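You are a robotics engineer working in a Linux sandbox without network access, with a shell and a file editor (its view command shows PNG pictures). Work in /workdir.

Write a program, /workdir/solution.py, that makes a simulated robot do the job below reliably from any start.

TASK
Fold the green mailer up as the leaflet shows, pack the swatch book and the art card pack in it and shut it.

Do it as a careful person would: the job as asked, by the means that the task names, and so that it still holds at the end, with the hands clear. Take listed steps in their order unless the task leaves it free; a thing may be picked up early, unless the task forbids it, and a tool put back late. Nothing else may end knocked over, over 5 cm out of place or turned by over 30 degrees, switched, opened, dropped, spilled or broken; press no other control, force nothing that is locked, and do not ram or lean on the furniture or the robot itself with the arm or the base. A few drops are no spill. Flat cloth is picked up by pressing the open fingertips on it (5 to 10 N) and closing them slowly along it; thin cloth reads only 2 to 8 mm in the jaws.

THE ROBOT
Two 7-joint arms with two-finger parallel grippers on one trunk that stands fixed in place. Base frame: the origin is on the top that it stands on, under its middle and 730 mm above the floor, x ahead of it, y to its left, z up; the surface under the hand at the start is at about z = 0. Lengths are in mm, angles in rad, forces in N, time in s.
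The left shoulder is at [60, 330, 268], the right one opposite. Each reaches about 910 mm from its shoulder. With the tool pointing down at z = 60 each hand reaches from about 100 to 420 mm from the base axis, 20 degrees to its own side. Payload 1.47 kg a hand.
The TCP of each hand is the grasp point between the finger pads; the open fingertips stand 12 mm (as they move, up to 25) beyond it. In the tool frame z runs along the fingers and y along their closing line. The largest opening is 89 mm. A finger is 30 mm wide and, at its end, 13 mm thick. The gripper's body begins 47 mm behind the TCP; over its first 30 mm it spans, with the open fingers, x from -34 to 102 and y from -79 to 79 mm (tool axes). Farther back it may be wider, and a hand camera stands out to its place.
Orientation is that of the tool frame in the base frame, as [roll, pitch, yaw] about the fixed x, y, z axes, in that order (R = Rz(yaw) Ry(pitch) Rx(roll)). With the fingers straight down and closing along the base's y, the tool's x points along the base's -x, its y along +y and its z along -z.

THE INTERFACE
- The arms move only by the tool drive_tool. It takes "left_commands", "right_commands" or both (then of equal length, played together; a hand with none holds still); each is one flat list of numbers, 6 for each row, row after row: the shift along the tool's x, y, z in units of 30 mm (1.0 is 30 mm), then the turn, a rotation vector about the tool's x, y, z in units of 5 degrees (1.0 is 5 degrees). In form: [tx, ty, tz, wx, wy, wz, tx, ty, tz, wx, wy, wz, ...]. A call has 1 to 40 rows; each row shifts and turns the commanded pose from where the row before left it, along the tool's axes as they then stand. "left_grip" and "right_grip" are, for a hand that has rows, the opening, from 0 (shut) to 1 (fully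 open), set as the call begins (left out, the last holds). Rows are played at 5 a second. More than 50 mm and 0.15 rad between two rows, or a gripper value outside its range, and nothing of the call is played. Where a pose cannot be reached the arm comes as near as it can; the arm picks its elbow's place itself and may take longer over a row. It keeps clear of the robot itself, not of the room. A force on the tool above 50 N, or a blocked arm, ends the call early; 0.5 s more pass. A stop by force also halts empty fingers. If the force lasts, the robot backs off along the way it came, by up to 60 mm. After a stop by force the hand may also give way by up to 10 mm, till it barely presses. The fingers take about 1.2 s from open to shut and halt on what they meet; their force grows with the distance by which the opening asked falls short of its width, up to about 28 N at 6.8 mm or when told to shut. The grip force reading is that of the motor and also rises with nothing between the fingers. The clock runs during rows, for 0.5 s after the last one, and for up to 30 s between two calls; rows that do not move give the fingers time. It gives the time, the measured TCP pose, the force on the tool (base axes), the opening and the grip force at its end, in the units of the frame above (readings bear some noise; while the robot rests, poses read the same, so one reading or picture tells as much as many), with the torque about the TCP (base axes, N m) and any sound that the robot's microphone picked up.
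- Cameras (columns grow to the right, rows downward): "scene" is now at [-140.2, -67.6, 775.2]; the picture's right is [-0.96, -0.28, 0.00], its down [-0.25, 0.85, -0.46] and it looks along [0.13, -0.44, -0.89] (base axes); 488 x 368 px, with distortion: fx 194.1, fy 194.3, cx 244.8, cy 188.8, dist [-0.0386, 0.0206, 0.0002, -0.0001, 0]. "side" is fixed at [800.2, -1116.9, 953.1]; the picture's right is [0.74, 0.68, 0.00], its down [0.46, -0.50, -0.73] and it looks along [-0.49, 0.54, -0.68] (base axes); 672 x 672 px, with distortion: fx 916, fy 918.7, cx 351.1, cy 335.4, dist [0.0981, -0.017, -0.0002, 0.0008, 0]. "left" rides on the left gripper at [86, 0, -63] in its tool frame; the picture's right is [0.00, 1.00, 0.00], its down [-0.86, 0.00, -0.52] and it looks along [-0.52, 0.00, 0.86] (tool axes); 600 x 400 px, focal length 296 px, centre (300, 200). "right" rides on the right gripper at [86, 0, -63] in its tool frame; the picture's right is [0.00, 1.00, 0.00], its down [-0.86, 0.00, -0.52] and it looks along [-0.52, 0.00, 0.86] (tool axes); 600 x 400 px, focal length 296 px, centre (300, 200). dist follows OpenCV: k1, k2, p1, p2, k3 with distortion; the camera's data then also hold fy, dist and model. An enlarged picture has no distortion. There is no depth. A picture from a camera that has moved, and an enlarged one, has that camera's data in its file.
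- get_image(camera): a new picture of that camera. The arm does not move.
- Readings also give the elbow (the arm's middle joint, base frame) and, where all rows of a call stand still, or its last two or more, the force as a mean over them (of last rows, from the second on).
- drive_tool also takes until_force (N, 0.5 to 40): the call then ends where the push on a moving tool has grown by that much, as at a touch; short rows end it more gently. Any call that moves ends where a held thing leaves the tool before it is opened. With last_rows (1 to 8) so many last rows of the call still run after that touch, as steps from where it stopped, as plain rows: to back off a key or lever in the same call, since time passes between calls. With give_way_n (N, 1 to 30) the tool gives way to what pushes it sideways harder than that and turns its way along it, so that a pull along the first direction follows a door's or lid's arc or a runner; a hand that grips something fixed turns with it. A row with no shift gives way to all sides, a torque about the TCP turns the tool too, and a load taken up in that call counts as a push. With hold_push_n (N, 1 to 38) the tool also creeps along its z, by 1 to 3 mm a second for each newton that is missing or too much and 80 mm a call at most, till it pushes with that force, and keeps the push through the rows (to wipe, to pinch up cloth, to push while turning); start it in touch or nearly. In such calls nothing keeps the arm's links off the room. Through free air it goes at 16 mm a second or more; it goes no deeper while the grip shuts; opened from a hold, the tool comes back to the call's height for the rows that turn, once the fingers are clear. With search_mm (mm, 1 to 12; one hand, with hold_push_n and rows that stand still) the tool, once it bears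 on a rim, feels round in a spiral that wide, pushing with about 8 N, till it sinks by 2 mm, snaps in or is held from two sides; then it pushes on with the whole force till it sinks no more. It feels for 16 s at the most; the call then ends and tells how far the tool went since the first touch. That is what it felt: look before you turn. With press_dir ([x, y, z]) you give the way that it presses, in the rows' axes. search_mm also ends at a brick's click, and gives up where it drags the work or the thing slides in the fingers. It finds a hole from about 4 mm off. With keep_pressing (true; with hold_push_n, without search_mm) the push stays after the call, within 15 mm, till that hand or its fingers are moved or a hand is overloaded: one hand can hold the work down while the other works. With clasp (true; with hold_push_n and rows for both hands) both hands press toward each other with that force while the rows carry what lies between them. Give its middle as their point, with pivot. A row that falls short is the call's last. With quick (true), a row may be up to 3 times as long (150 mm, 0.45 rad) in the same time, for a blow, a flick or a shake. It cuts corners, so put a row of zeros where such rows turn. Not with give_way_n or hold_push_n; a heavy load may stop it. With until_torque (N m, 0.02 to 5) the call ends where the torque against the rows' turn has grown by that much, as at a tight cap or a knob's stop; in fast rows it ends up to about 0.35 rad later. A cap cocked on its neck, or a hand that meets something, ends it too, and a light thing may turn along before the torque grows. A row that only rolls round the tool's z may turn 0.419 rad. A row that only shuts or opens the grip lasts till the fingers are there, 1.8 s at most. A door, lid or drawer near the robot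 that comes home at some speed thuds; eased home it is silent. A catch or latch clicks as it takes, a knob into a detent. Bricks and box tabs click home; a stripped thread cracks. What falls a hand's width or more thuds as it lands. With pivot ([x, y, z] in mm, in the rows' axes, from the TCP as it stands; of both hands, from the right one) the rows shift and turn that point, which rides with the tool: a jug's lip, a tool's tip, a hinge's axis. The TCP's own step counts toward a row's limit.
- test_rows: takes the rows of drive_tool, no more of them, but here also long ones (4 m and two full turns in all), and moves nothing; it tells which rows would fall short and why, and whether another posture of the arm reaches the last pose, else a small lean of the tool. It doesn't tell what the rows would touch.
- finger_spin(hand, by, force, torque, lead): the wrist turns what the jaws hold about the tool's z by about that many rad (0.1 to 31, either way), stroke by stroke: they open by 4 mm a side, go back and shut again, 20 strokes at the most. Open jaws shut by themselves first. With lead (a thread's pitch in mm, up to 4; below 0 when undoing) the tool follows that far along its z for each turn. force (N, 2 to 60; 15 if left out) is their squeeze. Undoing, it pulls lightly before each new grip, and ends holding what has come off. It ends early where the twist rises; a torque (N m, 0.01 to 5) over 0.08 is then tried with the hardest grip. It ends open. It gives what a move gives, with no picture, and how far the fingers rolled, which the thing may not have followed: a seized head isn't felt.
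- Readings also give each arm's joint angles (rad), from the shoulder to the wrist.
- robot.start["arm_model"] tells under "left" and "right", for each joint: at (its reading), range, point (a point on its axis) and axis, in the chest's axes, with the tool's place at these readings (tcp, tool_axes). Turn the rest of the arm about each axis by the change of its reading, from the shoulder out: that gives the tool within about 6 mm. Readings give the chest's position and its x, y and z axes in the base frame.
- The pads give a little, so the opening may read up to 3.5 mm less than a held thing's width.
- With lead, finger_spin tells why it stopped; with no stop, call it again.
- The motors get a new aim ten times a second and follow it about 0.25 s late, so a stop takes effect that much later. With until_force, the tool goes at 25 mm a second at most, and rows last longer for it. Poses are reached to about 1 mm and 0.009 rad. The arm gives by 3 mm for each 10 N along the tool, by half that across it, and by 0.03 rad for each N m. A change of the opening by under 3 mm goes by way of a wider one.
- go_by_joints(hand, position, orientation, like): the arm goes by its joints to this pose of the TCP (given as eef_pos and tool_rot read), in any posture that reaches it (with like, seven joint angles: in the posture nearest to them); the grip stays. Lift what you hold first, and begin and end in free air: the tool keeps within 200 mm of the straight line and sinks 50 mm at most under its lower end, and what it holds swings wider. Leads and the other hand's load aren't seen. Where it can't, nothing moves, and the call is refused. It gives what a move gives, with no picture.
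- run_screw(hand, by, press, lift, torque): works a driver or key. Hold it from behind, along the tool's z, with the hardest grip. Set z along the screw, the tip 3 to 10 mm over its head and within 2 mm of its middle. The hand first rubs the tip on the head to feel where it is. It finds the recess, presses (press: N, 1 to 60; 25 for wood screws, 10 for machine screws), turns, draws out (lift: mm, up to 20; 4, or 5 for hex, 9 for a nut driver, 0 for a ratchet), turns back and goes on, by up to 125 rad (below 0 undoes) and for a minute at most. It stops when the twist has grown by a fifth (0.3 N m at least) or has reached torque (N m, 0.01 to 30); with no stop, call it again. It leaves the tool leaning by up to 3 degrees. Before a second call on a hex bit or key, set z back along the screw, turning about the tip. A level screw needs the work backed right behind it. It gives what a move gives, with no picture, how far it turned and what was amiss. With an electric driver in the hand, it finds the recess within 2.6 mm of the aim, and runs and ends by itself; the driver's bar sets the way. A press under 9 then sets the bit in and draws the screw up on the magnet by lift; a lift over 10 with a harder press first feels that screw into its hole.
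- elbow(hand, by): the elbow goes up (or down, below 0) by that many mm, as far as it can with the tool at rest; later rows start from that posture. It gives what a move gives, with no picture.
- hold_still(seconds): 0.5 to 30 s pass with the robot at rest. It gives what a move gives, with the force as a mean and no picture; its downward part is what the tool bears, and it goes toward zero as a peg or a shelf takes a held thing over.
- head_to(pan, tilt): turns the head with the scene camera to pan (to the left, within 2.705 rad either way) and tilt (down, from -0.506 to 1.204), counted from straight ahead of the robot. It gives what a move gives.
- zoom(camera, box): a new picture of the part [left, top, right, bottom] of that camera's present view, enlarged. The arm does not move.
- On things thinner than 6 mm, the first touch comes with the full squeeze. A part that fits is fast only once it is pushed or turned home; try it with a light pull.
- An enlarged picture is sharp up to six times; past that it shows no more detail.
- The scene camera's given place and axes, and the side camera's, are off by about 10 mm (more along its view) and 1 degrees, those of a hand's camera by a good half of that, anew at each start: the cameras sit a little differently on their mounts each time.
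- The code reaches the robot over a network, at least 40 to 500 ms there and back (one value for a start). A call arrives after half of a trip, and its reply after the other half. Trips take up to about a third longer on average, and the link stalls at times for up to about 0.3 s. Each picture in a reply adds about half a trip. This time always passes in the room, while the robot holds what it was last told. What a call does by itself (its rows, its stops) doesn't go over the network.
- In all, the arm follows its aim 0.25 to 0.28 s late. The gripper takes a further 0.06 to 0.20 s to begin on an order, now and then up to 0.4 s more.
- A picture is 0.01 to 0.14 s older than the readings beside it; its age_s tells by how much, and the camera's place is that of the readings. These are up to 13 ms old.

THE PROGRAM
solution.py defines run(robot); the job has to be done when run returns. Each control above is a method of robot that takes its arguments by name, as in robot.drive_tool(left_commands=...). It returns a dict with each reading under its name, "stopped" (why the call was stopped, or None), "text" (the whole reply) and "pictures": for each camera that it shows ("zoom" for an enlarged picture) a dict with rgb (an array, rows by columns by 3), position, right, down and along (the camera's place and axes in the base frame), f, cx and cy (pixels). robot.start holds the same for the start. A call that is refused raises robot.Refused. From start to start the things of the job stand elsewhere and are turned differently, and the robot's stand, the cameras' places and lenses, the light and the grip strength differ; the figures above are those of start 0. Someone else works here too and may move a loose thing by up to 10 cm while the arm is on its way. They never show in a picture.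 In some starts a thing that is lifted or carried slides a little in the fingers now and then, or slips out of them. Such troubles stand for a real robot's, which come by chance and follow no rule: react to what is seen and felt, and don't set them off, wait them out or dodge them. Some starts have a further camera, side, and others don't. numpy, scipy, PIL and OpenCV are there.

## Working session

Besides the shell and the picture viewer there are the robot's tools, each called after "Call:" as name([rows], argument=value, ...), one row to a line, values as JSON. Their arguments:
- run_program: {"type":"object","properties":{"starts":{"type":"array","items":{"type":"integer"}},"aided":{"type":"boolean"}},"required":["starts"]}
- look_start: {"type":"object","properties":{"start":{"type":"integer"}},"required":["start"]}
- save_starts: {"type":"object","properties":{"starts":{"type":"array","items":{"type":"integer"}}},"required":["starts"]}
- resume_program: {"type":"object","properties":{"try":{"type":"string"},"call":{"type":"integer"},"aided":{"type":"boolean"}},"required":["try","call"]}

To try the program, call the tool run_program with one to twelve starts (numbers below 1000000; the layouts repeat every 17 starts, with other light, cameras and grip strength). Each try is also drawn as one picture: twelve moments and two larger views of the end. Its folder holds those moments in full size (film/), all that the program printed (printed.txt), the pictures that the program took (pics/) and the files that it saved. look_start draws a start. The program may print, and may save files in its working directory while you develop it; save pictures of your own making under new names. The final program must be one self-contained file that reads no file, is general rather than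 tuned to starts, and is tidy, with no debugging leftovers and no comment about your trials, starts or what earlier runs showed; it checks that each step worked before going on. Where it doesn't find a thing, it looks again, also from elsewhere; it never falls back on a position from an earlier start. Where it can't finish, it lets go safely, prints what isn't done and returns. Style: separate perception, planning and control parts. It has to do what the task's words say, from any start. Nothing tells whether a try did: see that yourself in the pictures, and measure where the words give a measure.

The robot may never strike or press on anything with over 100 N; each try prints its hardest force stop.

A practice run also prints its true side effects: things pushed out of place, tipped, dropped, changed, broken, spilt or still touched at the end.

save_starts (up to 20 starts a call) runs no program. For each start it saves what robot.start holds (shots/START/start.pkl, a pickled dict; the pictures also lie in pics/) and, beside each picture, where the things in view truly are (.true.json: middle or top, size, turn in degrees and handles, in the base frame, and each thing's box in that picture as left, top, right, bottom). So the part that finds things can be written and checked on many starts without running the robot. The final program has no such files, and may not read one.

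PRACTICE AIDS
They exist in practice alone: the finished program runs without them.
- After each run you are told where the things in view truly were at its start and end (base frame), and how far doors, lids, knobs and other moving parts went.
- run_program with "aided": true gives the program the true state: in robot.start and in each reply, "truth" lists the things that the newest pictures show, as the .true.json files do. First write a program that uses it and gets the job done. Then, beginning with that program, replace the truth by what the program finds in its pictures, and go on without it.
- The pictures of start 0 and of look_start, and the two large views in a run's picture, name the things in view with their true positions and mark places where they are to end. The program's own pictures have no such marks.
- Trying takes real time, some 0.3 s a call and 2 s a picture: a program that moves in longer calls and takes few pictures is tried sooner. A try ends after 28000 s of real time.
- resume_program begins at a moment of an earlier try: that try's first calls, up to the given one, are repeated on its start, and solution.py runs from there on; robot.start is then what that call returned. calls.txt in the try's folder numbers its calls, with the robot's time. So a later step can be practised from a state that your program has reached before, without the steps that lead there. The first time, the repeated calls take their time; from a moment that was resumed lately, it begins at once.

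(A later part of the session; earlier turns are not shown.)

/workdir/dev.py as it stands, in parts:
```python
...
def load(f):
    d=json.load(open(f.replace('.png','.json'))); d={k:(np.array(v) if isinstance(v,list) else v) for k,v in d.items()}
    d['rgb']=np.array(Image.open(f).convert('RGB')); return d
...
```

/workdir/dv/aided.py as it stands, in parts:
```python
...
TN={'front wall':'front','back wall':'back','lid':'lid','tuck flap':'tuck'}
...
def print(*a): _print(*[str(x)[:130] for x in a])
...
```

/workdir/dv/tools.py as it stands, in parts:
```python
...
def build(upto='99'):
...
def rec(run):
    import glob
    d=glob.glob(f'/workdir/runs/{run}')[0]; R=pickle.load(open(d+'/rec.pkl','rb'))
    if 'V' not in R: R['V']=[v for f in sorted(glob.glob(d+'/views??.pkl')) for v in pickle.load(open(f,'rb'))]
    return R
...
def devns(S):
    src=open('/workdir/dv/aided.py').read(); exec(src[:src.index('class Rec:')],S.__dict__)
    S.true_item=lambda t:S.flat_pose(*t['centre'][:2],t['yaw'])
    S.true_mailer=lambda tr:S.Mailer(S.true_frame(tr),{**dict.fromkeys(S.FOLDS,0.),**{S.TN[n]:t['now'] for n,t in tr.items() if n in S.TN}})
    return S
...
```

```bash
cd /workdir; cat dv/tools.py dv/dry.py; grep -n "STATION" src/34_layout.py; for s in 6 28 29 30 31 33 39; do echo $s; grep "^==" runs/088_start$s/log.txt | cut -c4-150 | grep -E "stand the long|raise the (l|r)|TROUBLE|press|shut"; grep -c WIDE runs/088_start$s/log.txt; done
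```

```text
import sys, glob, pickle, json, time
sys.path.insert(0,'/workdir')
from PIL import Image
def build(upto='99'):
    g={}
    import types
    m=types.ModuleType('S'); sys.modules['S']=m
    src=''.join(open(f).read() for f in sorted(glob.glob('/workdir/src/*.py')) if f.split('/')[-1][:2]<=upto)
    open('/tmp/S.py','w').write(src)
    exec(compile(src,'/tmp/S.py','exec'),m.__dict__)
    import numpy as np; np.set_printoptions(precision=2,suppress=True,linewidth=200)
    m.BARE_ROOM=m.Room(np.array([-900*m.Z]),np.ones(1),np.array([-900*m.Z]),465,0)
    return m
def start(k): return pickle.load(open(f'/workdir/shots/{k}/start.pkl','rb'))
def sheet(ims,cols,w=None,out='/workdir/v/m.png'):
    import numpy as np, cv2
    if w: ims=[cv2.resize(i,(w,int(i.shape[0]*w/i.shape[1])),interpolation=cv2.INTER_AREA if w<i.shape[1] else cv2.INTER_CUBIC) for i in ims]
    ims=[np.dstack([i]*3) if i.ndim==2 else i for i in ims]
    H=max(i.shape[0] for i in ims); W=max(i.shape[1] for i in ims); R=-(-len(ims)//cols)
    S=np.zeros((R*H,cols*W,3),np.uint8)
    for k,i in enumerate(ims): S[k//cols*H:k//cols*H+i.shape[0],k%cols*W:k%cols*W+i.shape[1]]=i
    Image.fromarray(S).save(out)
class Fake:
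    def __init__(s,r): s.start=r
def views(S,f):
    out=[]; b=None
    for v in pickle.load(open(f,'rb')):
        b=b or S.Body(Fake(v['reading'])); b.reading=v['reading']; out.append(b.view(v['camera'],v['picture']))
    return out
def draw(S,v,m=None,mask=True):
    import numpy as np, cv2
    im=v.rgb.astype(np.uint8).copy()
    if mask:
        for M,col in(((v.robot_depth<1e4),(255,0,255)),(v.green>S.GREEN,(255,255,0))):
            cv2.drawContours(im,cv2.findContours(M.astype(np.uint8),cv2.RETR_LIST,cv2.CHAIN_APPROX_NONE)[0],-1,col,1)
    if m is not None:
        for n,F in zip(S.PANELS,m.frames()):
            cv2.polylines(im,[np.round(v.project(S.PANELS[n].outline@F[:3,:2].T+F[:3,3]+1.5*F[:3,2])*16).astype(np.int32)],True,(255,0,0),1,cv2.LINE_AA,4)
    return im
def truth0(k):
    T={}
    for f in glob.glob(f'/workdir/shots/{k%17}/pics/*.true.json'):
        d=json.load(open(f))
        for t in (d if isinstance(d,list) else d.get('things',d)): T[t['name']]=t
    return T
def surveys(): return sorted(glob.glob('/workdir/runs/06[78]_*/views.pkl'))
def num(f): return int(f.split('_start')[1].split('/')[0])
def terms(S,arm,q,room):
    import numpy as np
    _,tcp,_,P=S.kinematics(arm,q); c,r=S.arm_balls(arm,q); a,s,u=(P[:,3]*[1,arm,1]).T
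    return dict(quad=2*(np.hypot(np.maximum(c[...,0]+60,0),np.maximum(465-abs(c[...,1]),0))-r).min(1),ez=u-380,lim=300*np.minimum(q-S.JOINT_LOW,S.JOINT_HIGH-q).min(1)-12,q6=200*q[:,5],
      mast=S.capsule_gap(c,r,S.MAST),col=S.capsule_gap(c[:,-10:],r[-10:],[S.column(-arm)]),stand=2*S.stand_gap(c,r,room),q4=300*(3.06-q[:,3]),own=1.5*((np.linalg.norm(c[:,:2,None]-c[:,None,18:],axis=3)-r[:2,None]-r[18:]).min((1,2))-44),other=2*S.ball_gap(c[:,:-2],r[:-2],room.other_centres,room.other_radii)-26)
def hterms(S,way,room):
    import numpy as np
    P=np.array(S.subdivided(way,30,0.2)); c,r=S.hand_balls(P[:,:3,:3],P[:,:3,3],room.opening)
    return {k:round(v.min()) for k,v in dict(mast=S.capsule_gap(c,r,S.MAST+[S.column(1),S.column(-1)]),stand=S.stand_gap(c,r,room),floor=(c[...,2]-r).min(1)-25,things=S.ball_gap(c,r,room.things,0),other=S.ball_gap(c,r,room.other_centres,room.other_radii)).items() if v.min()<30}
def explain(S,arm,joints,tool,way,room,height,barred):
    import numpy as np
    print('  from',tool[:3,3].round(),'to',way[0][:3,3].round(),way[0][:3,2].round(1),'x',way[0][:3,0].round(1))
    for e in S.side_ways(arm,way[0],height)[:3]:
        e=e[::-1]; E=S.postures(arm,e[0])
        if not len(E): print('  no posture'); continue
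        m=S.way_margin(arm,E,e+way,room)[0]; k=m.argmax(); Q,miss=S.track(arm,E[k:k+1],e+way); t=terms(S,arm,Q[:,0],room)
        print('  own',round(m[k]),{a:(round(v.min()),int(v.argmin())) for a,v in t.items() if v.min()<30},len(Q),'hand',hterms(S,e,room),'swing',round(S.swing_margin(arm,joints,E[k:k+1],room)[0]))
def rec(run):
    import glob
    d=glob.glob(f'/workdir/runs/{run}')[0]; R=pickle.load(open(d+'/rec.pkl','rb'))
    if 'V' not in R: R['V']=[v for f in sorted(glob.glob(d+'/views??.pkl')) for v in pickle.load(open(f,'rb'))]
    return R
def rviews(S,R,idx,seats=None):
    import cv2
    out=[]; b=None
    for i in idx:
        v=R['V'][i]; b=b or S.Body(Fake(v['reading'])); b.reading=v['reading']
        if seats is not None: b.seats=seats
        out.append(b.view(v['camera'],{**v['picture'],'rgb':cv2.imdecode(v['picture']['rgb'],1)}))
    return out
def devns(S):
    src=open('/workdir/dv/aided.py').read(); exec(src[:src.index('class Rec:')],S.__dict__)
    S.true_item=lambda t:S.flat_pose(*t['centre'][:2],t['yaw'])
    S.true_mailer=lambda tr:S.Mailer(S.true_frame(tr),{**dict.fromkeys(S.FOLDS,0.),**{S.TN[n]:t['now'] for n,t in tr.items() if n in S.TN}})
    return S
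def etruth(S,e):
    tr={n:e['truth'][n] for n in e['fresh']}
    if 'green mailer' not in tr: return None,{}
    return S.true_frame(tr),{S.TN[n]:t['now'] for n,t in tr.items() if n in S.TN}
def marks(S,v,m):
    import numpy as np, cv2
    im=v.rgb.astype(np.uint8).copy(); F=m.frames(); e,l=S.expected_marks(v,F,S.silhouette(v,F),np.ones(17,bool))
    im=cv2.resize(im,None,fx=2,fy=2,interpolation=cv2.INTER_CUBIC)
    for M,c in((e,(255,0,0)),(l,(0,200,255))):
        for p in M.pixels: cv2.circle(im,tuple(np.round((p*2+.5)*16).astype(int)),16,c,-1,cv2.LINE_AA,4)
    return im
def sviews(S,f,seats):
    out=[]; b=None
    for v in pickle.load(open(f,'rb')):
        b=b or S.Body(Fake(v['reading'])); b.reading=v['reading']; b.seats=seats; out.append(b.view(v['camera'],v['picture']))
    return out
def calibrated(S,f,idx=(1,3,5,6,7,8,9)):
    seats=S.Seats(); V=sviews(S,f,seats); V=[V[i] for i in idx]; m,q=S.find_blank(V)
    fit=S.MailerFit(V,m,[15,15,5]+[.01]*16); fit.refine((24,16,12,8,6,4,3,3),True); return V,fit.mailer
def rseats(S,R):
    seats=S.Seats(); e=R['events'][0]; V=rviews(S,R,e['views'],seats); F=S.true_frame({n:e['truth'][n] for n in e['fresh']})
    S.MailerFit(V,S.Mailer(F),[.3,.3,.2]+[.01]*16).refine((24,16,12,8,6,4,3,3),True)
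    for e in [e for e in R['events'] if e['kind']=='observe' and e['step'].startswith('bring')][-2:]:
        F,_=etruth(S,e); S.MailerFit(rviews(S,R,e['views'],seats),S.Mailer(F),[.3,.3,.2]+[.01]*16).refine((12,8,6,4,3,3),True)
    return seats
"""kinematic dry run: python3 dv/dry.py layouts... ; env SET='NAME=val;..'"""
import sys,os; sys.path.insert(0,'/workdir/dv')
from tools import *
import numpy as np
S=build('59'); exec(os.environ.get('SET',''),S.__dict__)
from scipy.spatial.transform import Rotation as Rot
class Dry:
    class Refused(Exception): pass
    def __init__(s,k):
        s.start={a:b for a,b in start(k).items() if a!='pictures'}; s.r=dict(s.start); s.m={}; s.why={}; s.n=0
    def put(s,arm,q):
        n=S.ARM_NAME[arm]; ax,p,_,pts=S.kinematics(arm,q[None]); s.r[n+'_joint angles']=q.tolist(); s.r[n+'_eef_pos']=p[0].tolist(); s.r[n+'_tool_rot']=Rot.from_matrix(ax[0]).as_euler('xyz').tolist()
        b=s.p.body; b.reading=s.r; room=S.Room(*b.balls(-arm),np.zeros((1,3))-500,900,b.opening(arm)); T=S.pose(ax[0],p[0])
        C=S.apply(T,np.vstack([S.block_corners(x) for x in S.hand_blocks(room.opening)])); c,r=S.arm_balls(arm,q[None])
        O=S.apply(S.inv(b.tool(-arm)),C)
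        for k,v in dict(leaf=min(S.stand_gap(C[None],np.zeros(len(C)),room)[0],S.stand_gap(c,r,room)[0]),arm=S.arm_margin(arm,q[None],room)[0],mast=S.capsule_gap(C[None],0,S.MAST+[S.column(1),S.column(-1)])[0],
            other=min(S.block_distance(O,S.hand_blocks(b.opening(-arm))).min(),S.ball_gap(C[None],0,room.other_centres[:-10],room.other_radii[:-10])[0]),wide=465-max(abs(C[:,1]).max(),(abs(c[0,:,1])+r).max())).items():
            if v<s.m.get(k,999):
                s.m[k]=v; s.why[k]=f"{n[0]}{p[0].round().astype(int).tolist()}".replace(' ','')+(min(terms(S,arm,q[None],room).items(),key=lambda t:t[1][0])[0] +str(q.round(1)).replace('  ',' ') if k=='arm' else '')
    def rep(s,stopped=None,text=''): s.n+=1; return {**s.r,'stopped':stopped,'text':text}
    def drive_tool(s,until_force=None,**kw):
        for arm,n in S.ARM_NAME.items():
            if n+'_commands' not in kw: continue
            if n+'_grip' in kw: s.r[n+'_width']=max(kw[n+'_grip']*89,s.inhand)
            P=s.p.body.aim[arm].copy(); q=np.array(s.r[n+'_joint angles']); rows=np.reshape(kw[n+'_commands'],(-1,6))
            if until_force in(4,8) and s.inhand>3: until_force=None
            if until_force: rows=rows[:len(rows)*6//11+1]
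            for r in rows:
                P=P@S.pose(Rot.from_rotvec(np.radians(r[3:]*5)).as_matrix(),r[:3]*30); q,left=S.converge(arm,q[None],P,3); q=q[0]
                if np.abs(r).max()>0: s.put(arm,q)
            f=-s.p.mailer.frame[:3,1]*5 if s.p.mailer else np.zeros(3); s.r[n+'_ft_force']=[f[0],f[1],30]
        return s.rep('as was asked' if until_force else None,'heard: click, click')
    inhand=3
    def go_by_joints(s,hand,position,orientation,like):
        arm=1 if hand=='left' else -1; q0=np.array(s.r[hand+'_joint angles'])
        for t in np.linspace(0,1,9)[1:]: s.put(arm,q0+t*(np.array(like)-q0))
        return s.rep()
    def hold_still(s,seconds): return s.rep()
def dry(k,only=None):
    R=Dry(k); p=R.p=S.Packer(R); T=truth0(k); sg=p.sight; out=[]
    def survey():
        f=lambda t:S.flat_pose(*t['centre'][:2],t['yaw'])
        sg.mailer=S.Mailer(f(T['green mailer']),dict.fromkeys(S.FOLDS,np.float64(0))); sg.items={n:f(T[n]) for n in S.ITEMS}
    def look(name,arm): R.inhand=52
    sg.table_views=sg.mailer_views=lambda:[]; sg.find_missing=lambda v:(survey(),sg.missing.clear()); sg.observe=lambda drift:sg.mailer.folds.update({n:np.float64(74 if n=='back' and 'ears' in R.step else a) for n,a in sg.mailer.folds.items()}); sg.look_at_item=look; sg.look_at_held=lambda n,a,g:g; sg.calibrate=lambda *a:True; sg.confirm=sg.follow=lambda *a:None; p.body.look=lambda n:None; sg.look_in_box=lambda n:S.inv(sg.mailer.frame)@sg.items[n]
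    raw=S.plan_transfer.raw if hasattr(S.plan_transfer,'raw') else S.plan_transfer
    def pt(*a,**kw):
        t=raw(*a,**kw)
        if sys._getframe(2).f_code.co_name=='quality': return t
        if t.margin<float(os.environ.get('EX',-999)): print(k,R.step,a[0],round(t.margin)); explain(S,*a); sys.stdout.flush()
        R.m['plan']=min(R.m.get('plan',999),t.margin); return t
    pt.raw=raw; S.plan_transfer=pt
    for name,f,_ in p.steps():
        R.m={}; R.inhand=3; R.step=name; t=time.time(); err=''
        try: f()
        except S.Trouble as e: err='TROUBLE '+str(e)
        bad=' '.join(f"{a}={b:.0f}{R.why.get(a,'') if WHY else ''}" for a,b in R.m.items() if b<LIM)
        if (bad or err) and not name.startswith('find'): out.append(f"{k:2} {name[:24]:24} {bad} {err}".replace("'",''))
        if err or name.startswith(STOP): break
    return out+[f'{k:2} side {p.side} calls {R.n}']
WHY=os.environ.get('WHY','1')=='1'; LIM=float(os.environ.get('LIM',5)); STOP=os.environ.get('STOP','zz')
if __name__=='__main__':
    from multiprocessing import Pool
    with Pool(os.cpu_count()) as P:
        for o in P.map(dry,[int(a) for a in sys.argv[1:]] or range(17)): print('\n'.join(o))
5:MAIN_STATION = (235, 0, 90)
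6:SWING_STATION = (280, -120, 90)
7:EAR_STATION = (213, 25, 52)
8:SIDE_STATION = (214, -28, 75)
9:LID_STATION = (222, -30, 55)
10:SHUT_STATION = (235, -75, 90)
99:    low_hands = [station(*SIDE_STATION, side) @ mirrored(whole_way(flap_lift()[0])[-1], side) for side in ARM_NAME]
101:        route = [blank.frame, goal] + [station(*place, side) for place in (SWING_STATION, SIDE_STATION)]
6
s6 @123 stand the long walls u F30 (259,121,89) fr71 ba91 bel-35 
s8 @185 raise the right side f F2 (214,29,105) fr88 ba79 bel-28 fer89 ber92 or40 
s11 @262 raise the left side fl F1 (213,-28,75) fer89 fr88 ir92 tr88 or90 ber89 ba84 fel90 wr6 bel89 ol41 
s18 @425 shut the lid F7 (242,71,90) tu100 tl91 wl89 li67 fel89 ol90 il88 fr84 tr87 bel90 wr90 fer89 
s19 @455 press the lid home F29 (243,73,90) tl91 li81 wl89 tu96 fel89 ol90 il88 fr84 tr87 bel90 wr90 fer89 TROUBLE the lid panel stands at 79 degre
s20 @479 press the lid home F27 (244,75,91) tl91 li80 wl89 tu96 fel89 ol90 il88 fr84 bel90 tr87 wr90 fer89 TROUBLE the lid panel stands at 79 degre
s21 @502 press the lid home F27 (245,78,90) tl91 li91 fel89 wl89 ol90 il88 fr84 tu89 bel90 tr87 fer89 ba91 
9
28
s6 @146 stand the long walls u F30 (260,-123,91) fr71 ba90 ber-34 
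s8 @210 raise the left side fl F5 (216,-28,75) fr88 ba79 fel89 ber-26 bel91 ol40 
s11 @287 raise the right side f F2 (215,29,105) fel89 fr87 il87 tl93 ol90 bel89 ba88 fer88 ber90 or40 
s18 @449 shut the lid F6 (249,-76,90) tr93 li83 wr89 tu95 fer89 or90 ir87 fr85 ber90 tl92 wl89 fel89 
s19 @479 press the lid home F27 (250,-77,90) tr92 li91 fer89 wr89 or90 ir87 fr85 tu88 ber90 tl92 fel89 ba91 
3
29
s6 @177 stand the long walls u F29 (262,-122,91) fr70 ba90 ber-33 
s8 @240 raise the left side fl F2 (216,-29,75) fr88 ba78 fel89 ber-25 bel91 ol39 
s11 @316 raise the right side f F5 (213,27,105) fel90 fr88 il86 tl93 ol90 bel89 ba86 fer88 ber90 or41 
s13 @357 pack the swatch book F1 (237,-1,90) tl93 fel90 ol90 il86 bel89 fr88 ba86 tr93 TROUBLE stopped in row 15 (right hand): the held thing left 
s19 @510 shut the lid F9 (247,-75,91) tr93 li84 wr89 fer90 tu94 or90 ir86 fr87 ber90 tl92 fel90 wl89 
s20 @540 press the lid home F28 (248,-76,91) tr93 li91 fer90 wr89 or90 ir86 fr87 tu88 ber90 tl92 fel90 ba91 
3
30
s6 @190 stand the long walls u F33 (261,-119,90) fr71 ba90 ber-34 
s8 @252 raise the left side fl F2 (214,-27,75) fr88 ba88 ber-26 fel90 bel91 ol38 
s11 @339 raise the right side f F3 (214,28,105) fel90 fr88 il87 tl93 ol90 bel89 ba88 fer88 ber90 or41 
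s13 @380 pack the swatch book F2 (237,1,91) tl93 fel90 ol90 il87 bel89 fr88 ba87 tr93 TROUBLE stopped in row 12 (right hand): the held thing left t
s19 @534 shut the lid F5 (244,-70,90) tr92 li84 wr89 fer89 tu94 or90 ir87 fr86 tl92 ber90 fel89 wl89 
s20 @564 press the lid home F28 (245,-72,90) tr92 li91 fer89 wr89 or90 ir87 fr86 tu88 ber90 tl92 fel89 ba91 
2
31
s6 @197 stand the long walls u F31 (259,-120,91) fr69 ba88 ber-29 
s8 @258 raise the left side fl F2 (214,-27,75) fr88 ba77 ber-22 fel87 bel90 ol40 
s11 @335 raise the right side f F6 (213,28,105) fel89 fr88 il86 tl93 ol90 bel89 ba86 fer88 ber90 or40 
s18 @497 shut the lid F7 (253,-73,91) tr91 li85 wr89 fer89 tu94 or90 ir89 fr85 ber90 tl93 fel89 wl89 
s19 @527 press the lid home F30 (254,-74,91) tr91 li91 fer89 wr89 or90 ir89 fr85 tu88 ber90 tl93 fel89 ba91 
3
33
s6 @179 stand the long walls u F34 (260,-119,91) fr69 ba88 ber-30 
s8 @239 raise the left side fl F4 (214,-28,75) fr88 ba78 ber-22 fel88 bel90 ol38 
s11 @316 raise the right side f F5 (213,28,105) fel90 fr88 il86 tl93 ol90 bel90 ba88 fer88 ber89 or40 
s18 @480 shut the lid F7 (246,-72,90) tr92 li83 wr89 fer89 tu94 or90 ir87 fr84 ber90 tl92 fel89 wl89 
s19 @510 press the lid home F27 (247,-74,90) tr92 fer89 li91 wr89 or90 ir87 fr84 tu88 ber90 tl92 fel89 ba91 
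2
39
s6 @169 stand the long walls u F28 (259,119,90) fr70 ba92 bel-35 
s8 @232 raise the right side f F4 (215,28,105) fr87 ba80 fer88 bel-26 ber92 or40 
s11 @313 raise the left side fl F2 (214,-28,75) fer89 fr88 ir87 tr93 or90 ber89 ba85 fel90 wr6 bel90 ol41 
s18 @474 shut the lid F8 (250,74,90) tl93 li86 wl89 fel89 tu93 ol90 il86 fr86 bel90 tr92 fer89 
s19 @504 press the lid home F25 (252,77,90) tl93 li91 fel89 wl89 ol90 il86 fr86 tu88 bel90 tr92 fer89 
12
```

```bash
cd /workdir; cat src/40_body.py; for s in 6 28 29 30 31 33 39; do echo $s; grep -E "WIDE4(6[4-9]|[7-9].)|WIDE5|DEV" runs/088_start$s/log.txt | cut -c1-130 | head -14; done
```

```text
# ======================================================================================
# Control: the robot's body
# ======================================================================================

HEAD_TILT = 1.1


class Body:
    """The robot's controls in terms of poses, and its cameras in terms of views."""

    def __init__(self, robot):
        self.robot, self.reading = robot, robot.start
        self.aim = {arm: self.tool(arm) for arm in ARM_NAME}
        self.seats = Seats()
        self.last_look, self.head_pan = {}, None
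        self.clicks = 0

    def call(self, control, **arguments):
        try:
            reply = getattr(self.robot, control)(**arguments)
        except self.robot.Refused as refusal:
            raise Trouble(f"{control} was refused: {refusal}") from None
        if "left_eef_pos" in reply:
            self.reading = reply
        self.clicks += sum(line.count("click") for line in reply["text"].splitlines() if line.startswith("heard"))
        return reply

    def read(self, arm, name):
        return np.array(self.reading[f"{ARM_NAME[arm]}_{name}"], float)

    def tool(self, arm):
        return pose(Rotation.from_euler("xyz", self.read(arm, "tool_rot")).as_matrix(), self.read(arm, "eef_pos"))

    def joints(self, arm):
        return self.read(arm, "joint angles")

    def force(self, arm):
        return self.read(arm, "ft_force")

    def opening(self, arm):
        return float(np.clip(self.read(arm, "width"), 0, FULL_OPENING))

    def rows(self, poses):
        steps = [difference(a, b) for a, b in zip(poses, poses[1:])]
        return [float(n) for a, (shift, spin) in zip(poses, steps)
                for n in (*(shift @ a[:3, :3] / 30), *(np.degrees(spin) / 5))]

    def move(self, arm, way, step=30, opening=None, rest=0, loaded=False, **options):
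        """Drives along a way, then rests for some rows. Tells whether a touch that was asked for ended it.

        A pose out of reach is passed over. A load that leaves the fingers ends the move if `loaded`."""
        way = [way] if isinstance(way, np.ndarray) else list(way)
        name = ARM_NAME[arm]
        if opening is not None:
            options[f"{name}_grip"] = float(np.clip(opening / FULL_OPENING, 0, 1))
        ahead = subdivided([self.aim[arm]] + way, step, 0.12)[1:] + way[-1:] * rest
        whole, first_joints, hindered = [self.aim[arm]] + way, self.joints(arm), False
        for _ in range(6 + len(ahead) // 40):
            part, ahead = ahead[:40], ahead[40:]
            reply = self.call("drive_tool", **{f"{name}_commands": self.rows([self.aim[arm]] + part)}, **options)
            stopped = reply["stopped"] or ""
            if stopped or "short" in reply["text"]:
                done = self.resume_from_stop(arm, part, bool(stopped))
                if "as was asked" in stopped:
                    return True
                if stopped and (loaded or "left the tool" not in stopped):
                    self.give_up(arm, stopped)
                hindered = not stopped or hindered
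                ahead = part[done + (not stopped):] + ahead
                if ahead:
                    ahead[:1] = subdivided([self.aim[arm], ahead[0]], step, 0.12)[1:]
                elif apart(self.aim[arm], way[-1]) > 10:
                    raise Trouble(f"the {name} hand fell short")
            else:
                self.aim[arm] = part[-1]
            if not ahead:
                if hindered and np.abs(track(arm, first_joints[None], whole)[0][-1] - self.joints(arm)).max() > 0.8:
                    self.raise_elbow(arm)
                return False
        raise Trouble(f"the {name} hand was stopped again and again")

    def raise_elbow(self, arm):
        """Brings the elbow back up from where the arm has swung it to get round something."""
        with suppress(Trouble):
            self.call("elbow", hand=ARM_NAME[arm], by=200)

    def give_up(self, arm, stopped):
        if "arm on something" in stopped:
            self.raise_elbow(arm)
        raise Trouble(stopped.split(";")[0])

    def resume_from_stop(self, arm, part, both):
        """After a stop the commanded pose is the measured one. Tells which row had been reached."""
        for each in ARM_NAME if both else [arm]:
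            self.aim[each] = self.tool(each)
        return int(np.argmin([apart(self.aim[arm], row) for row in part]))

    def shift(self, arm, by, **options):
        return self.move(arm, moved(self.aim[arm], by), **options)

    def touch(self, arm, by, force):
        return self.shift(arm, by, step=3, until_force=force)

    def grip(self, arm, opening):
        rest = 2 + int(abs(self.opening(arm) - opening) / 14)
        self.move(arm, self.aim[arm], opening=opening, rest=rest)

    def swing(self, arm, target, joints):
        """Goes to a pose by the joints. Tells whether the arm found a way."""
        try:
            reply = self.call("go_by_joints", hand=ARM_NAME[arm], position=target[:3, 3].tolist(), like=joints.tolist(),
                              orientation=Rotation.from_matrix(target[:3, :3]).as_euler("xyz").tolist())
        except Trouble:
            return False
        self.aim[arm] = self.tool(arm) if reply["stopped"] else target
        if reply["stopped"]:
            self.give_up(arm, reply["stopped"])
        return True

    def balls(self, arm):
        return all_balls(arm, self.joints(arm), self.opening(arm))

    def view(self, camera, picture):
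        centres, radii, blocks = [], [], []
        for arm in ARM_NAME:
            arm_centres, arm_radii = arm_balls(arm, self.joints(arm)[None])
            shown = len(arm_radii) - 6 * (camera == ARM_NAME[arm])
            centres += list(arm_centres[0, :shown])
            radii += list(arm_radii[:shown])
            blocks += [apply(self.tool(arm), block_corners(block + np.tile([-2, 2], 3)))
                       for block in hand_blocks(self.opening(arm))]
        for a, b, radius in MAST + [column(1), column(-1)]:
            line = np.linspace(a, b, int(1.5 * norm(b - a) / radius) + 2)
            centres += list(line)
            radii += [radius] * len(line)
        return View(camera, picture, self.seats, (centres, radii), blocks)

    def carrier(self, camera):
        """The pose of what a camera rides on, the head aside."""
        return next((self.tool(arm) for arm, name in ARM_NAME.items() if name == camera), np.eye(4))

    def look(self, camera):
        view = self.view(camera, self.call("get_image", camera=camera)["pictures"][camera])
        self.last_look[camera] = view, self.carrier(camera)
        return view

    def turn_head(self, pan):
        if pan != self.head_pan:
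            self.call("head_to", pan=pan, tilt=HEAD_TILT)
            self.head_pan = pan
            self.last_look.pop("scene", None)

    def zoom(self, camera, point, radius):
        """An enlarged picture of the space round a point."""
        if camera not in self.last_look:
            self.look(camera)
        whole, carrier = self.last_look[camera]
        point = apply(carrier @ inv(self.carrier(camera)), point)
        size = np.array(whole.shape[::-1])
        half = np.minimum(size / size[1] * whole.focal * radius / max(whole.local(point)[2], 1), size / 2)
        middle = np.clip(whole.project(point), half, size - half)
        box = [int(n) for n in (*(middle - half), *(middle + half))]
        return self.view(camera, self.call("zoom", camera=camera, box=box)["pictures"]["zoom"])


6
2 WIDE492[0.5, -0.4, -0.2, 2.0, 0.2, 1.7, 1.2] find the maile go_by r p[359, -188, 381] w88 F[1, -1, 0][-1, -1, 0]  
23 WIDE487[0.3, -0.5, -0.2, 3.0, -0.1, 0.8, -2.9] put the things drive r p[260, -290, 62] w54 F[0, 0, -1][0, 0, 0]  
25 WIDE487[0.3, -0.5, -0.2, 3.0, -0.1, 0.8, -2.9] put the things drive r p[260, -289, 62] w54 F[-1, 0, 1][-1, 0, 0]  
26 WIDE474[0.4, -0.3, -0.2, 3.0, -0.1, 0.7, -2.9] put the things drive r p[260, -290, 30] w54 F[1, 0, 0][1, 1, 1] stopped in row 9
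27 WIDE474[0.4, -0.3, -0.2, 3.0, -0.1, 0.7, -2.9] put the things drive r p[260, -290, 30] w67 F[0, 0, -1][0, 0, 0]  
28 WIDE489[0.4, -0.5, -0.2, 2.7, -0.1, 1.1, -2.9] put the things drive r p[315, -281, 142] w67 F[0, -1, 1][1, 0, 0]  
88 WIDE470[0.6, -0.6, 0.5, 2.8, 0.7, 0.8, 2.0] raise the fron drive r p[186, -34, 149] w0 F[0, 0, 0][-1, 1, 0]  
136  DEV1.0[1.0, 0.1, 0.8, 2.1, -0.1, 0.9, -1.4] stand the long drive r p[-16, 130, 173] w0 F[-3, 0, 25][-1, 0, 0]  
28
159  DEV1.0[1.0, 0.1, 0.8, 2.1, -0.1, 0.9, -1.4] stand the long drive l p[-16, -130, 173] w0 F[0, 0, 0][-4, 0, 26]  
29
144 WIDE470[0.6, -0.7, 0.6, 2.8, 0.7, 0.8, 1.8] raise the fron drive r p[188, -46, 148] w0 F[0, 0, 0][-1, 0, 0]  
30
203  DEV0.9[1.0, 0.0, 0.8, 2.2, -0.0, 0.9, -1.4] stand the long drive l p[-15, -124, 175] w0 F[0, 0, 1][-1, 0, 26]  
31
163 WIDE466[0.5, -0.7, 0.5, 2.8, 0.7, 0.8, 1.7] raise the fron drive r p[194, -47, 150] w0 F[1, -1, -1][0, 0, 0]  
33
39
2 WIDE522[0.8, -0.5, -0.5, 2.0, 0.1, 1.6, 1.3] find the maile go_by l p[359, 188, 381] w89 F[-1, 0, 1][0, 0, 1]  
133 WIDE464[0.5, -0.5, 0.3, 2.8, 0.4, 0.6, -2.3] raise the fron drive l p[292, 97, 133] w0 F[0, 0, 0][-6, -3, 30]  
391 WIDE478[-0.3, -0.5, -0.0, 3.0, 0.2, 0.8, -0.4] pack the art c drive r p[260, -370, 60] w72 F[1, 0, 0][0, 0, -1]  
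393 WIDE476[-0.3, -0.3, -0.0, 3.0, 0.2, 0.6, -0.5] pack the art c drive r p[258, -369, 30] w72 F[0, 0, 0][0, -1, 0]  
394 WIDE476[-0.3, -0.3, -0.0, 3.0, 0.2, 0.6, -0.5] pack the art c drive r p[258, -369, 30] w55 F[0, 1, 0][0, 1, 0]  
```

```bash
cd /workdir; sed -n '/== s17/,$p' runs/088_start6/log.txt | cut -c1-170 | sed 's/press the lid/P/;s/shut the lid/S/' | tail -78; echo; sed -n '/== s18/,$p' runs/088_start28/log.txt | cut -c1-150| sed 's/press the lid/P/'
```

```text
== s17 @395 fold the left wing F8 (222,-32,55) fer89 fr87 ir92 tr87 or90 ber90 wr90 ba91 fel89 il88 tl91 
426  S drive r p[289, 25, 50] w3 F[0, 0, 0][0, 0, -1]  
427  S drive r p[290, 25, 51] w44 F[0, 0, 0][0, 0, -1]  
428  S drive r p[325, 17, 134] w44 F[-1, 0, 0][-1, 0, 1]  
429  S go_by r p[359, -188, 381] w44 F[0, 0, 0][-1, 0, 0]  
-- e52 observe  s0.92 0.2,0.1,-0.3   7s
433  S go_by r p[273, -73, 250] w44 F[0, 0, 0][0, 0, 0]  
434  S drive r p[186, 72, 236] w44 F[0, 0, 0][0, 0, 0]  
-- e53 confirm  0.5,0.1,0.2   5s
437  S drive r p[187, 72, 236] w44 F[0, -1, 0][0, 0, -1]  
438  S drive r p[187, 74, 192] w44 F[0, 0, 1][1, 0, 2]  
439  S drive r p[189, 74, 175] w40 F[1, 0, 0][1, -2, 4]  
440  S drive r p[192, 73, 165] w30 F[0, 0, 0][2, 0, 4]  
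441  S drive r p[265, 73, 103] w31 F[-1, 0, 0][1, 1, 3]  
-- e54 follow  s0.79 0.4,-2.0,0.5   7s
444  S drive r p[271, 72, 92] w44 F[1, 0, 1][0, -1, 5]  
445  S drive r p[273, 72, 97] w37 F[0, -1, 1][-1, 0, 2]  
446  S drive r p[276, 73, 101] w43 F[0, 0, 0][0, 1, 0]  
447  S drive r p[284, 72, 104] w57 F[0, 0, 0][-1, 1, 1]  
448  S drive r p[287, 74, 108] w67 F[1, 1, 0][-1, 1, 1]  
449  S drive r p[293, 74, 83] w66 F[0, 1, 0][-1, -2, 7]  
450  S drive r p[293, 73, 95] w67 F[0, -1, 0][0, -1, 1]  
451  S drive r p[293, 74, 159] w66 F[0, 1, 1][0, 0, 0]  
452  S go_by r p[359, -188, 381] w66 F[-1, 0, 0][0, -1, 0]  
-- e55 observe  s0.87 0.4,-0.3,-0.0   7s
== s18 @425 S F7 (242,71,90) tu100 tl91 wl89 li67 fel89 ol90 il88 fr84 tr87 bel90 wr90 fer89 
456  P  go_by r p[280, 71, 167] w66 F[-1, 0, 0][0, 0, 0]  
457  P  drive r p[280, 71, 153] w0 F[0, 0, 0][0, -1, -1]  
-- e56 confirm  0.2,-0.2,0.4   4s
460  P  drive r p[280, 72, 123] w0 F[1, 0, 1][0, 0, 1]  
461  P  drive r p[280, 72, 85] w0 F[0, -1, 0][1, -1, 1] stopped in row 14 (right hand): the force on the tool change 
462  P  drive r p[280, 72, 84] w0 F[0, 0, 1][-3, -2, 8]  
463  P  drive r p[281, 74, 84] w0 F[0, 1, 0][-3, -4, 16]  
464  P  drive r p[281, 74, 84] w0 F[-1, 0, 0][-4, -5, 19]  
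465  P  drive r p[281, 74, 84] w0 F[0, 0, 0][-5, -8, 24]  
466  P  drive r p[281, 74, 84] w0 F[-1, 0, 0][-6, -9, 27]  
468  P  drive r p[280, 72, 85] w0 F[0, 0, -1][0, 1, 1]  
469  P  drive r p[277, 72, 142] w0 F[-1, 0, 1][0, -1, -1]  
470  P  go_by r p[359, -188, 380] w0 F[0, 0, 0][0, 0, 1]  
-- e57 observe  s0.95 0.3,-0.5,-0.1 tu96+4  6s
== s19 @455 P home F29 (243,73,90) tl91 li81 wl89 tu96 fel89 ol90 il88 fr84 tr87 bel90 wr90 fer89 TROUBLE the lid panel stands at 79 degrees v127
-- e58 observe  s0.96 0.2,-0.2,-0.1   7s
480  P  go_by r p[281, 74, 167] w0 F[0, 0, 0][0, 1, 0]  
481  P  drive r p[280, 73, 152] w0 F[0, 0, 0][-1, 1, 0]  
-- e59 confirm  0.0,-0.1,0.3   3s
484  P  drive r p[280, 74, 122] w0 F[-1, 0, 0][0, 0, 0]  
485  P  drive r p[282, 73, 85] w0 F[1, 1, 0][0, 0, 2] stopped in row 14 (right hand): the force on the tool change 
486  P  drive r p[282, 73, 84] w0 F[0, 0, 1][-1, -2, 8]  
487  P  drive r p[282, 75, 84] w0 F[0, 0, 0][-2, -3, 13]  
488  P  drive r p[282, 75, 84] w0 F[0, 0, 0][-3, -7, 21]  
489  P  drive r p[282, 75, 84] w0 F[0, 0, 0][-4, -7, 26]  
491  P  drive r p[281, 73, 85] w0 F[1, 0, 0][0, 0, 0]  
492  P  drive r p[280, 71, 144] w0 F[0, 0, 0][0, 0, -1]  
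493  P  go_by r p[358, -188, 381] w0 F[0, -1, 0][0, 0, 1]  
-- e60 observe  s0.97 -0.0,-0.2,-0.3   6s
== s20 @479 P home F27 (244,75,91) tl91 li80 wl89 tu96 fel89 ol90 il88 fr84 bel90 tr87 wr90 fer89 TROUBLE the lid panel stands at 79 degrees v138
-- e61 observe  s0.95 -0.0,-0.2,-0.3 wl89+6  7s
503  P  go_by r p[282, 75, 167] w0 F[0, -1, -1][-1, 0, 0]  
504  P  drive r p[282, 75, 152] w0 F[0, 0, 1][-1, 0, 0]  
-- e62 confirm  0.0,-0.2,-0.4   3s
507  P  drive r p[285, 76, 124] w0 F[0, 0, 1][-1, 0, 0]  
508  P  drive r p[282, 75, 84] w0 F[0, 0, 0][-1, 1, 1] stopped in row 14 (right hand): the force on the tool change 
509  P  drive r p[282, 75, 84] w0 F[0, 0, 0][-2, -2, 8]  
510  P  drive r p[282, 75, 84] w0 F[0, 0, 1][-4, -4, 17]  
511  P  drive r p[284, 77, 84] w0 F[0, 0, 0][-3, -6, 22]  
512  P  drive r p[284, 77, 84] w0 F[0, 0, 0][-3, -8, 23]  
513  P  drive r p[284, 77, 84] w0 F[0, -1, -1][-4, -9, 26]  
515  P  drive r p[282, 74, 86] w0 F[0, -2, -2][1, 0, 0]  
516  P  drive r p[280, 75, 146] w0 F[0, 0, 0][0, 1, 1]  
517  P  go_by r p[359, -188, 380] w0 F[0, 1, 0][1, 1, 1]  
-- e63 observe  s0.94 -0.2,-1.0,0.0 wl89+6 tu89+8  5s
== s21 @502 P home F27 (245,78,90) tl91 li91 fel89 wl89 ol90 il88 fr84 tu89 bel90 tr87 fer89 ba91 

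== s18 @449 shut the lid F6 (249,-76,90) tr93 li83 wr89 tu95 fer89 or90 ir87 fr85 ber90 tl92 wl89 fel89 
480  P  go_by l p[289, -75, 168] w66 F[0, 0, 0][0, 0, 0]  
481  P  drive l p[288, -75, 153] w0 F[-1, 1, 0][0, 0, 0]  
-- e59 confirm  0.5,-0.6,0.4   3s
484  P  drive l p[288, -75, 123] w0 F[0, 0, 0][1, 0, -1]  
485  P  drive l p[288, -76, 84] w0 F[0, 0, 1][0, 0, 0] stopped in row 14 (left hand): the force on the tool changed 
486  P  drive l p[288, -76, 84] w0 F[-2, 2, 8][-1, 0, 0]  
487  P  drive l p[288, -76, 84] w0 F[-2, 4, 14][0, 0, 0]  
488  P  drive l p[289, -78, 84] w0 F[-4, 4, 20][0, 0, 1]  
489  P  drive l p[289, -78, 84] w0 F[-3, 6, 22][0, 0, 1]  
490  P  drive l p[289, -78, 84] w0 F[-4, 5, 26][0, -1, -1]  
492  P  drive l p[288, -75, 85] w0 F[-1, 0, 2][0, 0, 0]  
493  P  drive l p[288, -73, 145] w0 F[0, 0, 1][0, 0, 0]  
494  P  go_by l p[359, 188, 381] w0 F[0, 0, 1][0, 0, 0]  
-- e60 observe  s0.95 0.2,-0.6,-0.3 tu88+5  8s
== s19 @479 P home F27 (250,-77,90) tr92 li91 fer89 wr89 or90 ir87 fr85 tu88 ber90 tl92 fel89 ba91 
```

```bash
cd /workdir; export OMP_NUM_THREADS=1 OPENBLAS_NUM_THREADS=1; cat > /tmp/a.py <<'E'
import sys; sys.path.insert(0,'/workdir/dv')
from tools import *
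S=devns(build('59'))
for d in sorted(glob.glob('/workdir/runs/08[348]_*')):
    try: R=pickle.load(open(d+'/rec.pkl','rb'))
    except Exception as e: continue
    out=[]
    for e in R['events']:
        if e['kind'] in('follow','observe') and e['step'][:5] in('shut ','press','fold ') and ('tuck' in e['step'] or 'lid' in e['step']):
            tr={S.TN[n]:e['truth'][n]['now'] for n in e['fresh'] if n in S.TN}
            out.append(e['step'].split()[0][0]+e['kind'][0]+':'+'/'.join(f"{tr[k]:.0f}" if k in tr else '-' for k in('lid','tuck','wing left','wing right','front')))
    print(d[14:],' '.join(out))
E
python3 /tmp/a.py
```

```text
083_start0 fo:0/-/-/0/88 fo:-1/-/-/0/87 so:-1/48/87/87/87 so:84/94/89/89/87 po:91/88/-/89/87
083_start10 fo:0/-/-/0/88 fo:-1/-/-/0/87 so:-1/48/87/87/87 so:87/92/-/89/87 po:91/88/-/89/87
083_start2 fo:8/-/-/0/88 fo:-2/-/-/0/87 so:-1/48/85/85/86 so:86/93/89/89/84 po:91/88/-/89/84
083_start22 fo:0/-/0/-/88 fo:-1/-/0/-/87 so:-1/48/88/86/87 so:87/92/89/-/87 po:91/88/89/-/87
083_start7 fo:-0/-/-/0/88 fo:-1/-/-/0/87 so:-0/48/86/85/86 so:48/61/88/88/86 so:48/61/88/88/86 so:47/77/88/88/86 so:47/77/88/88/86 so:47/77/88/88/86
083_start8 fo:-0/-/-/0/88 fo:-1/-/-/0/87 so:-1/48/92/89/87 so:86/93/-/89/87 po:91/88/-/89/87
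084_start1 fo:2/-/-/0/88 fo:-1/-/-/0/87 so:-1/49/88/88/87 sf:61/134/88/88/87 so:82/95/89/89/85 po:91/88/-/89/85
084_start3 fo:0/-/-/0/88 fo:-1/-/-/0/87 so:-1/49/89/88/87 sf:61/135/89/88/87 so:65/100/89/88/84 so:65/100/89/88/84 sf:68/101/89/88/84 so:87/92/89/89/85 po:90/90/89/89/85
084_start4 fo:0/-/-/0/88 fo:-1/-/-/0/87 so:-1/49/88/88/87 sf:61/135/88/88/87 so:84/94/89/89/87 po:91/88/-/89/87
084_start6 
084_start7 fo:0/-/-/0/88 fo:-1/-/-/0/87 so:-1/48/86/87/87 sf:61/135/88/88/87 so:82/95/89/89/85 po:91/88/-/89/85
084_start9 fo:5/-/-/0/88 fo:-1/-/-/0/87 so:-1/49/87/88/87 sf:61/134/88/88/87 so:87/92/89/89/85 po:91/88/-/89/85
088_start28 fo:0/-/-/0/88 fo:-1/-/-/0/86 so:-1/50/87/88/87 sf:60/136/88/88/87 so:83/95/89/89/85 po:91/88/-/89/85
088_start29 fo:0/-/-/0/88 fo:-1/-/-/0/86 so:-1/49/86/88/87 sf:60/136/88/88/87 so:84/94/89/89/87 po:91/88/-/89/87
088_start30 fo:0/-/-/0/88 fo:-1/-/-/0/86 so:-1/48/87/86/87 sf:61/134/88/88/87 so:84/94/89/89/86 po:91/88/-/89/86
088_start31 fo:0/-/-/0/88 fo:-1/-/-/0/86 so:-1/49/86/87/87 sf:61/136/88/88/87 so:85/94/89/89/85 po:91/88/-/89/85
088_start32 
088_start33 fo:0/-/-/0/88 fo:-2/-/-/0/87 so:-1/47/86/86/87 sf:61/135/88/88/87 so:83/94/89/89/84 po:91/88/-/89/84
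088_start39 fo:0/-/0/-/88 fo:-1/-/0/-/87 so:-1/49/89/87/87 sf:60/134/89/88/87 so:86/93/89/-/86 po:91/88/89/-/86
088_start6 fo:0/-/0/-/88 fo:-1/-/0/-/87 so:-1/49/88/90/87 sf:61/135/88/90/87 so:67/100/89/90/84 po:81/96/89/90/84 po:81/96/89/90/84 po:80/96/89/90/84 po:80/96/89/90/84 po:91/89/89/-/84
```

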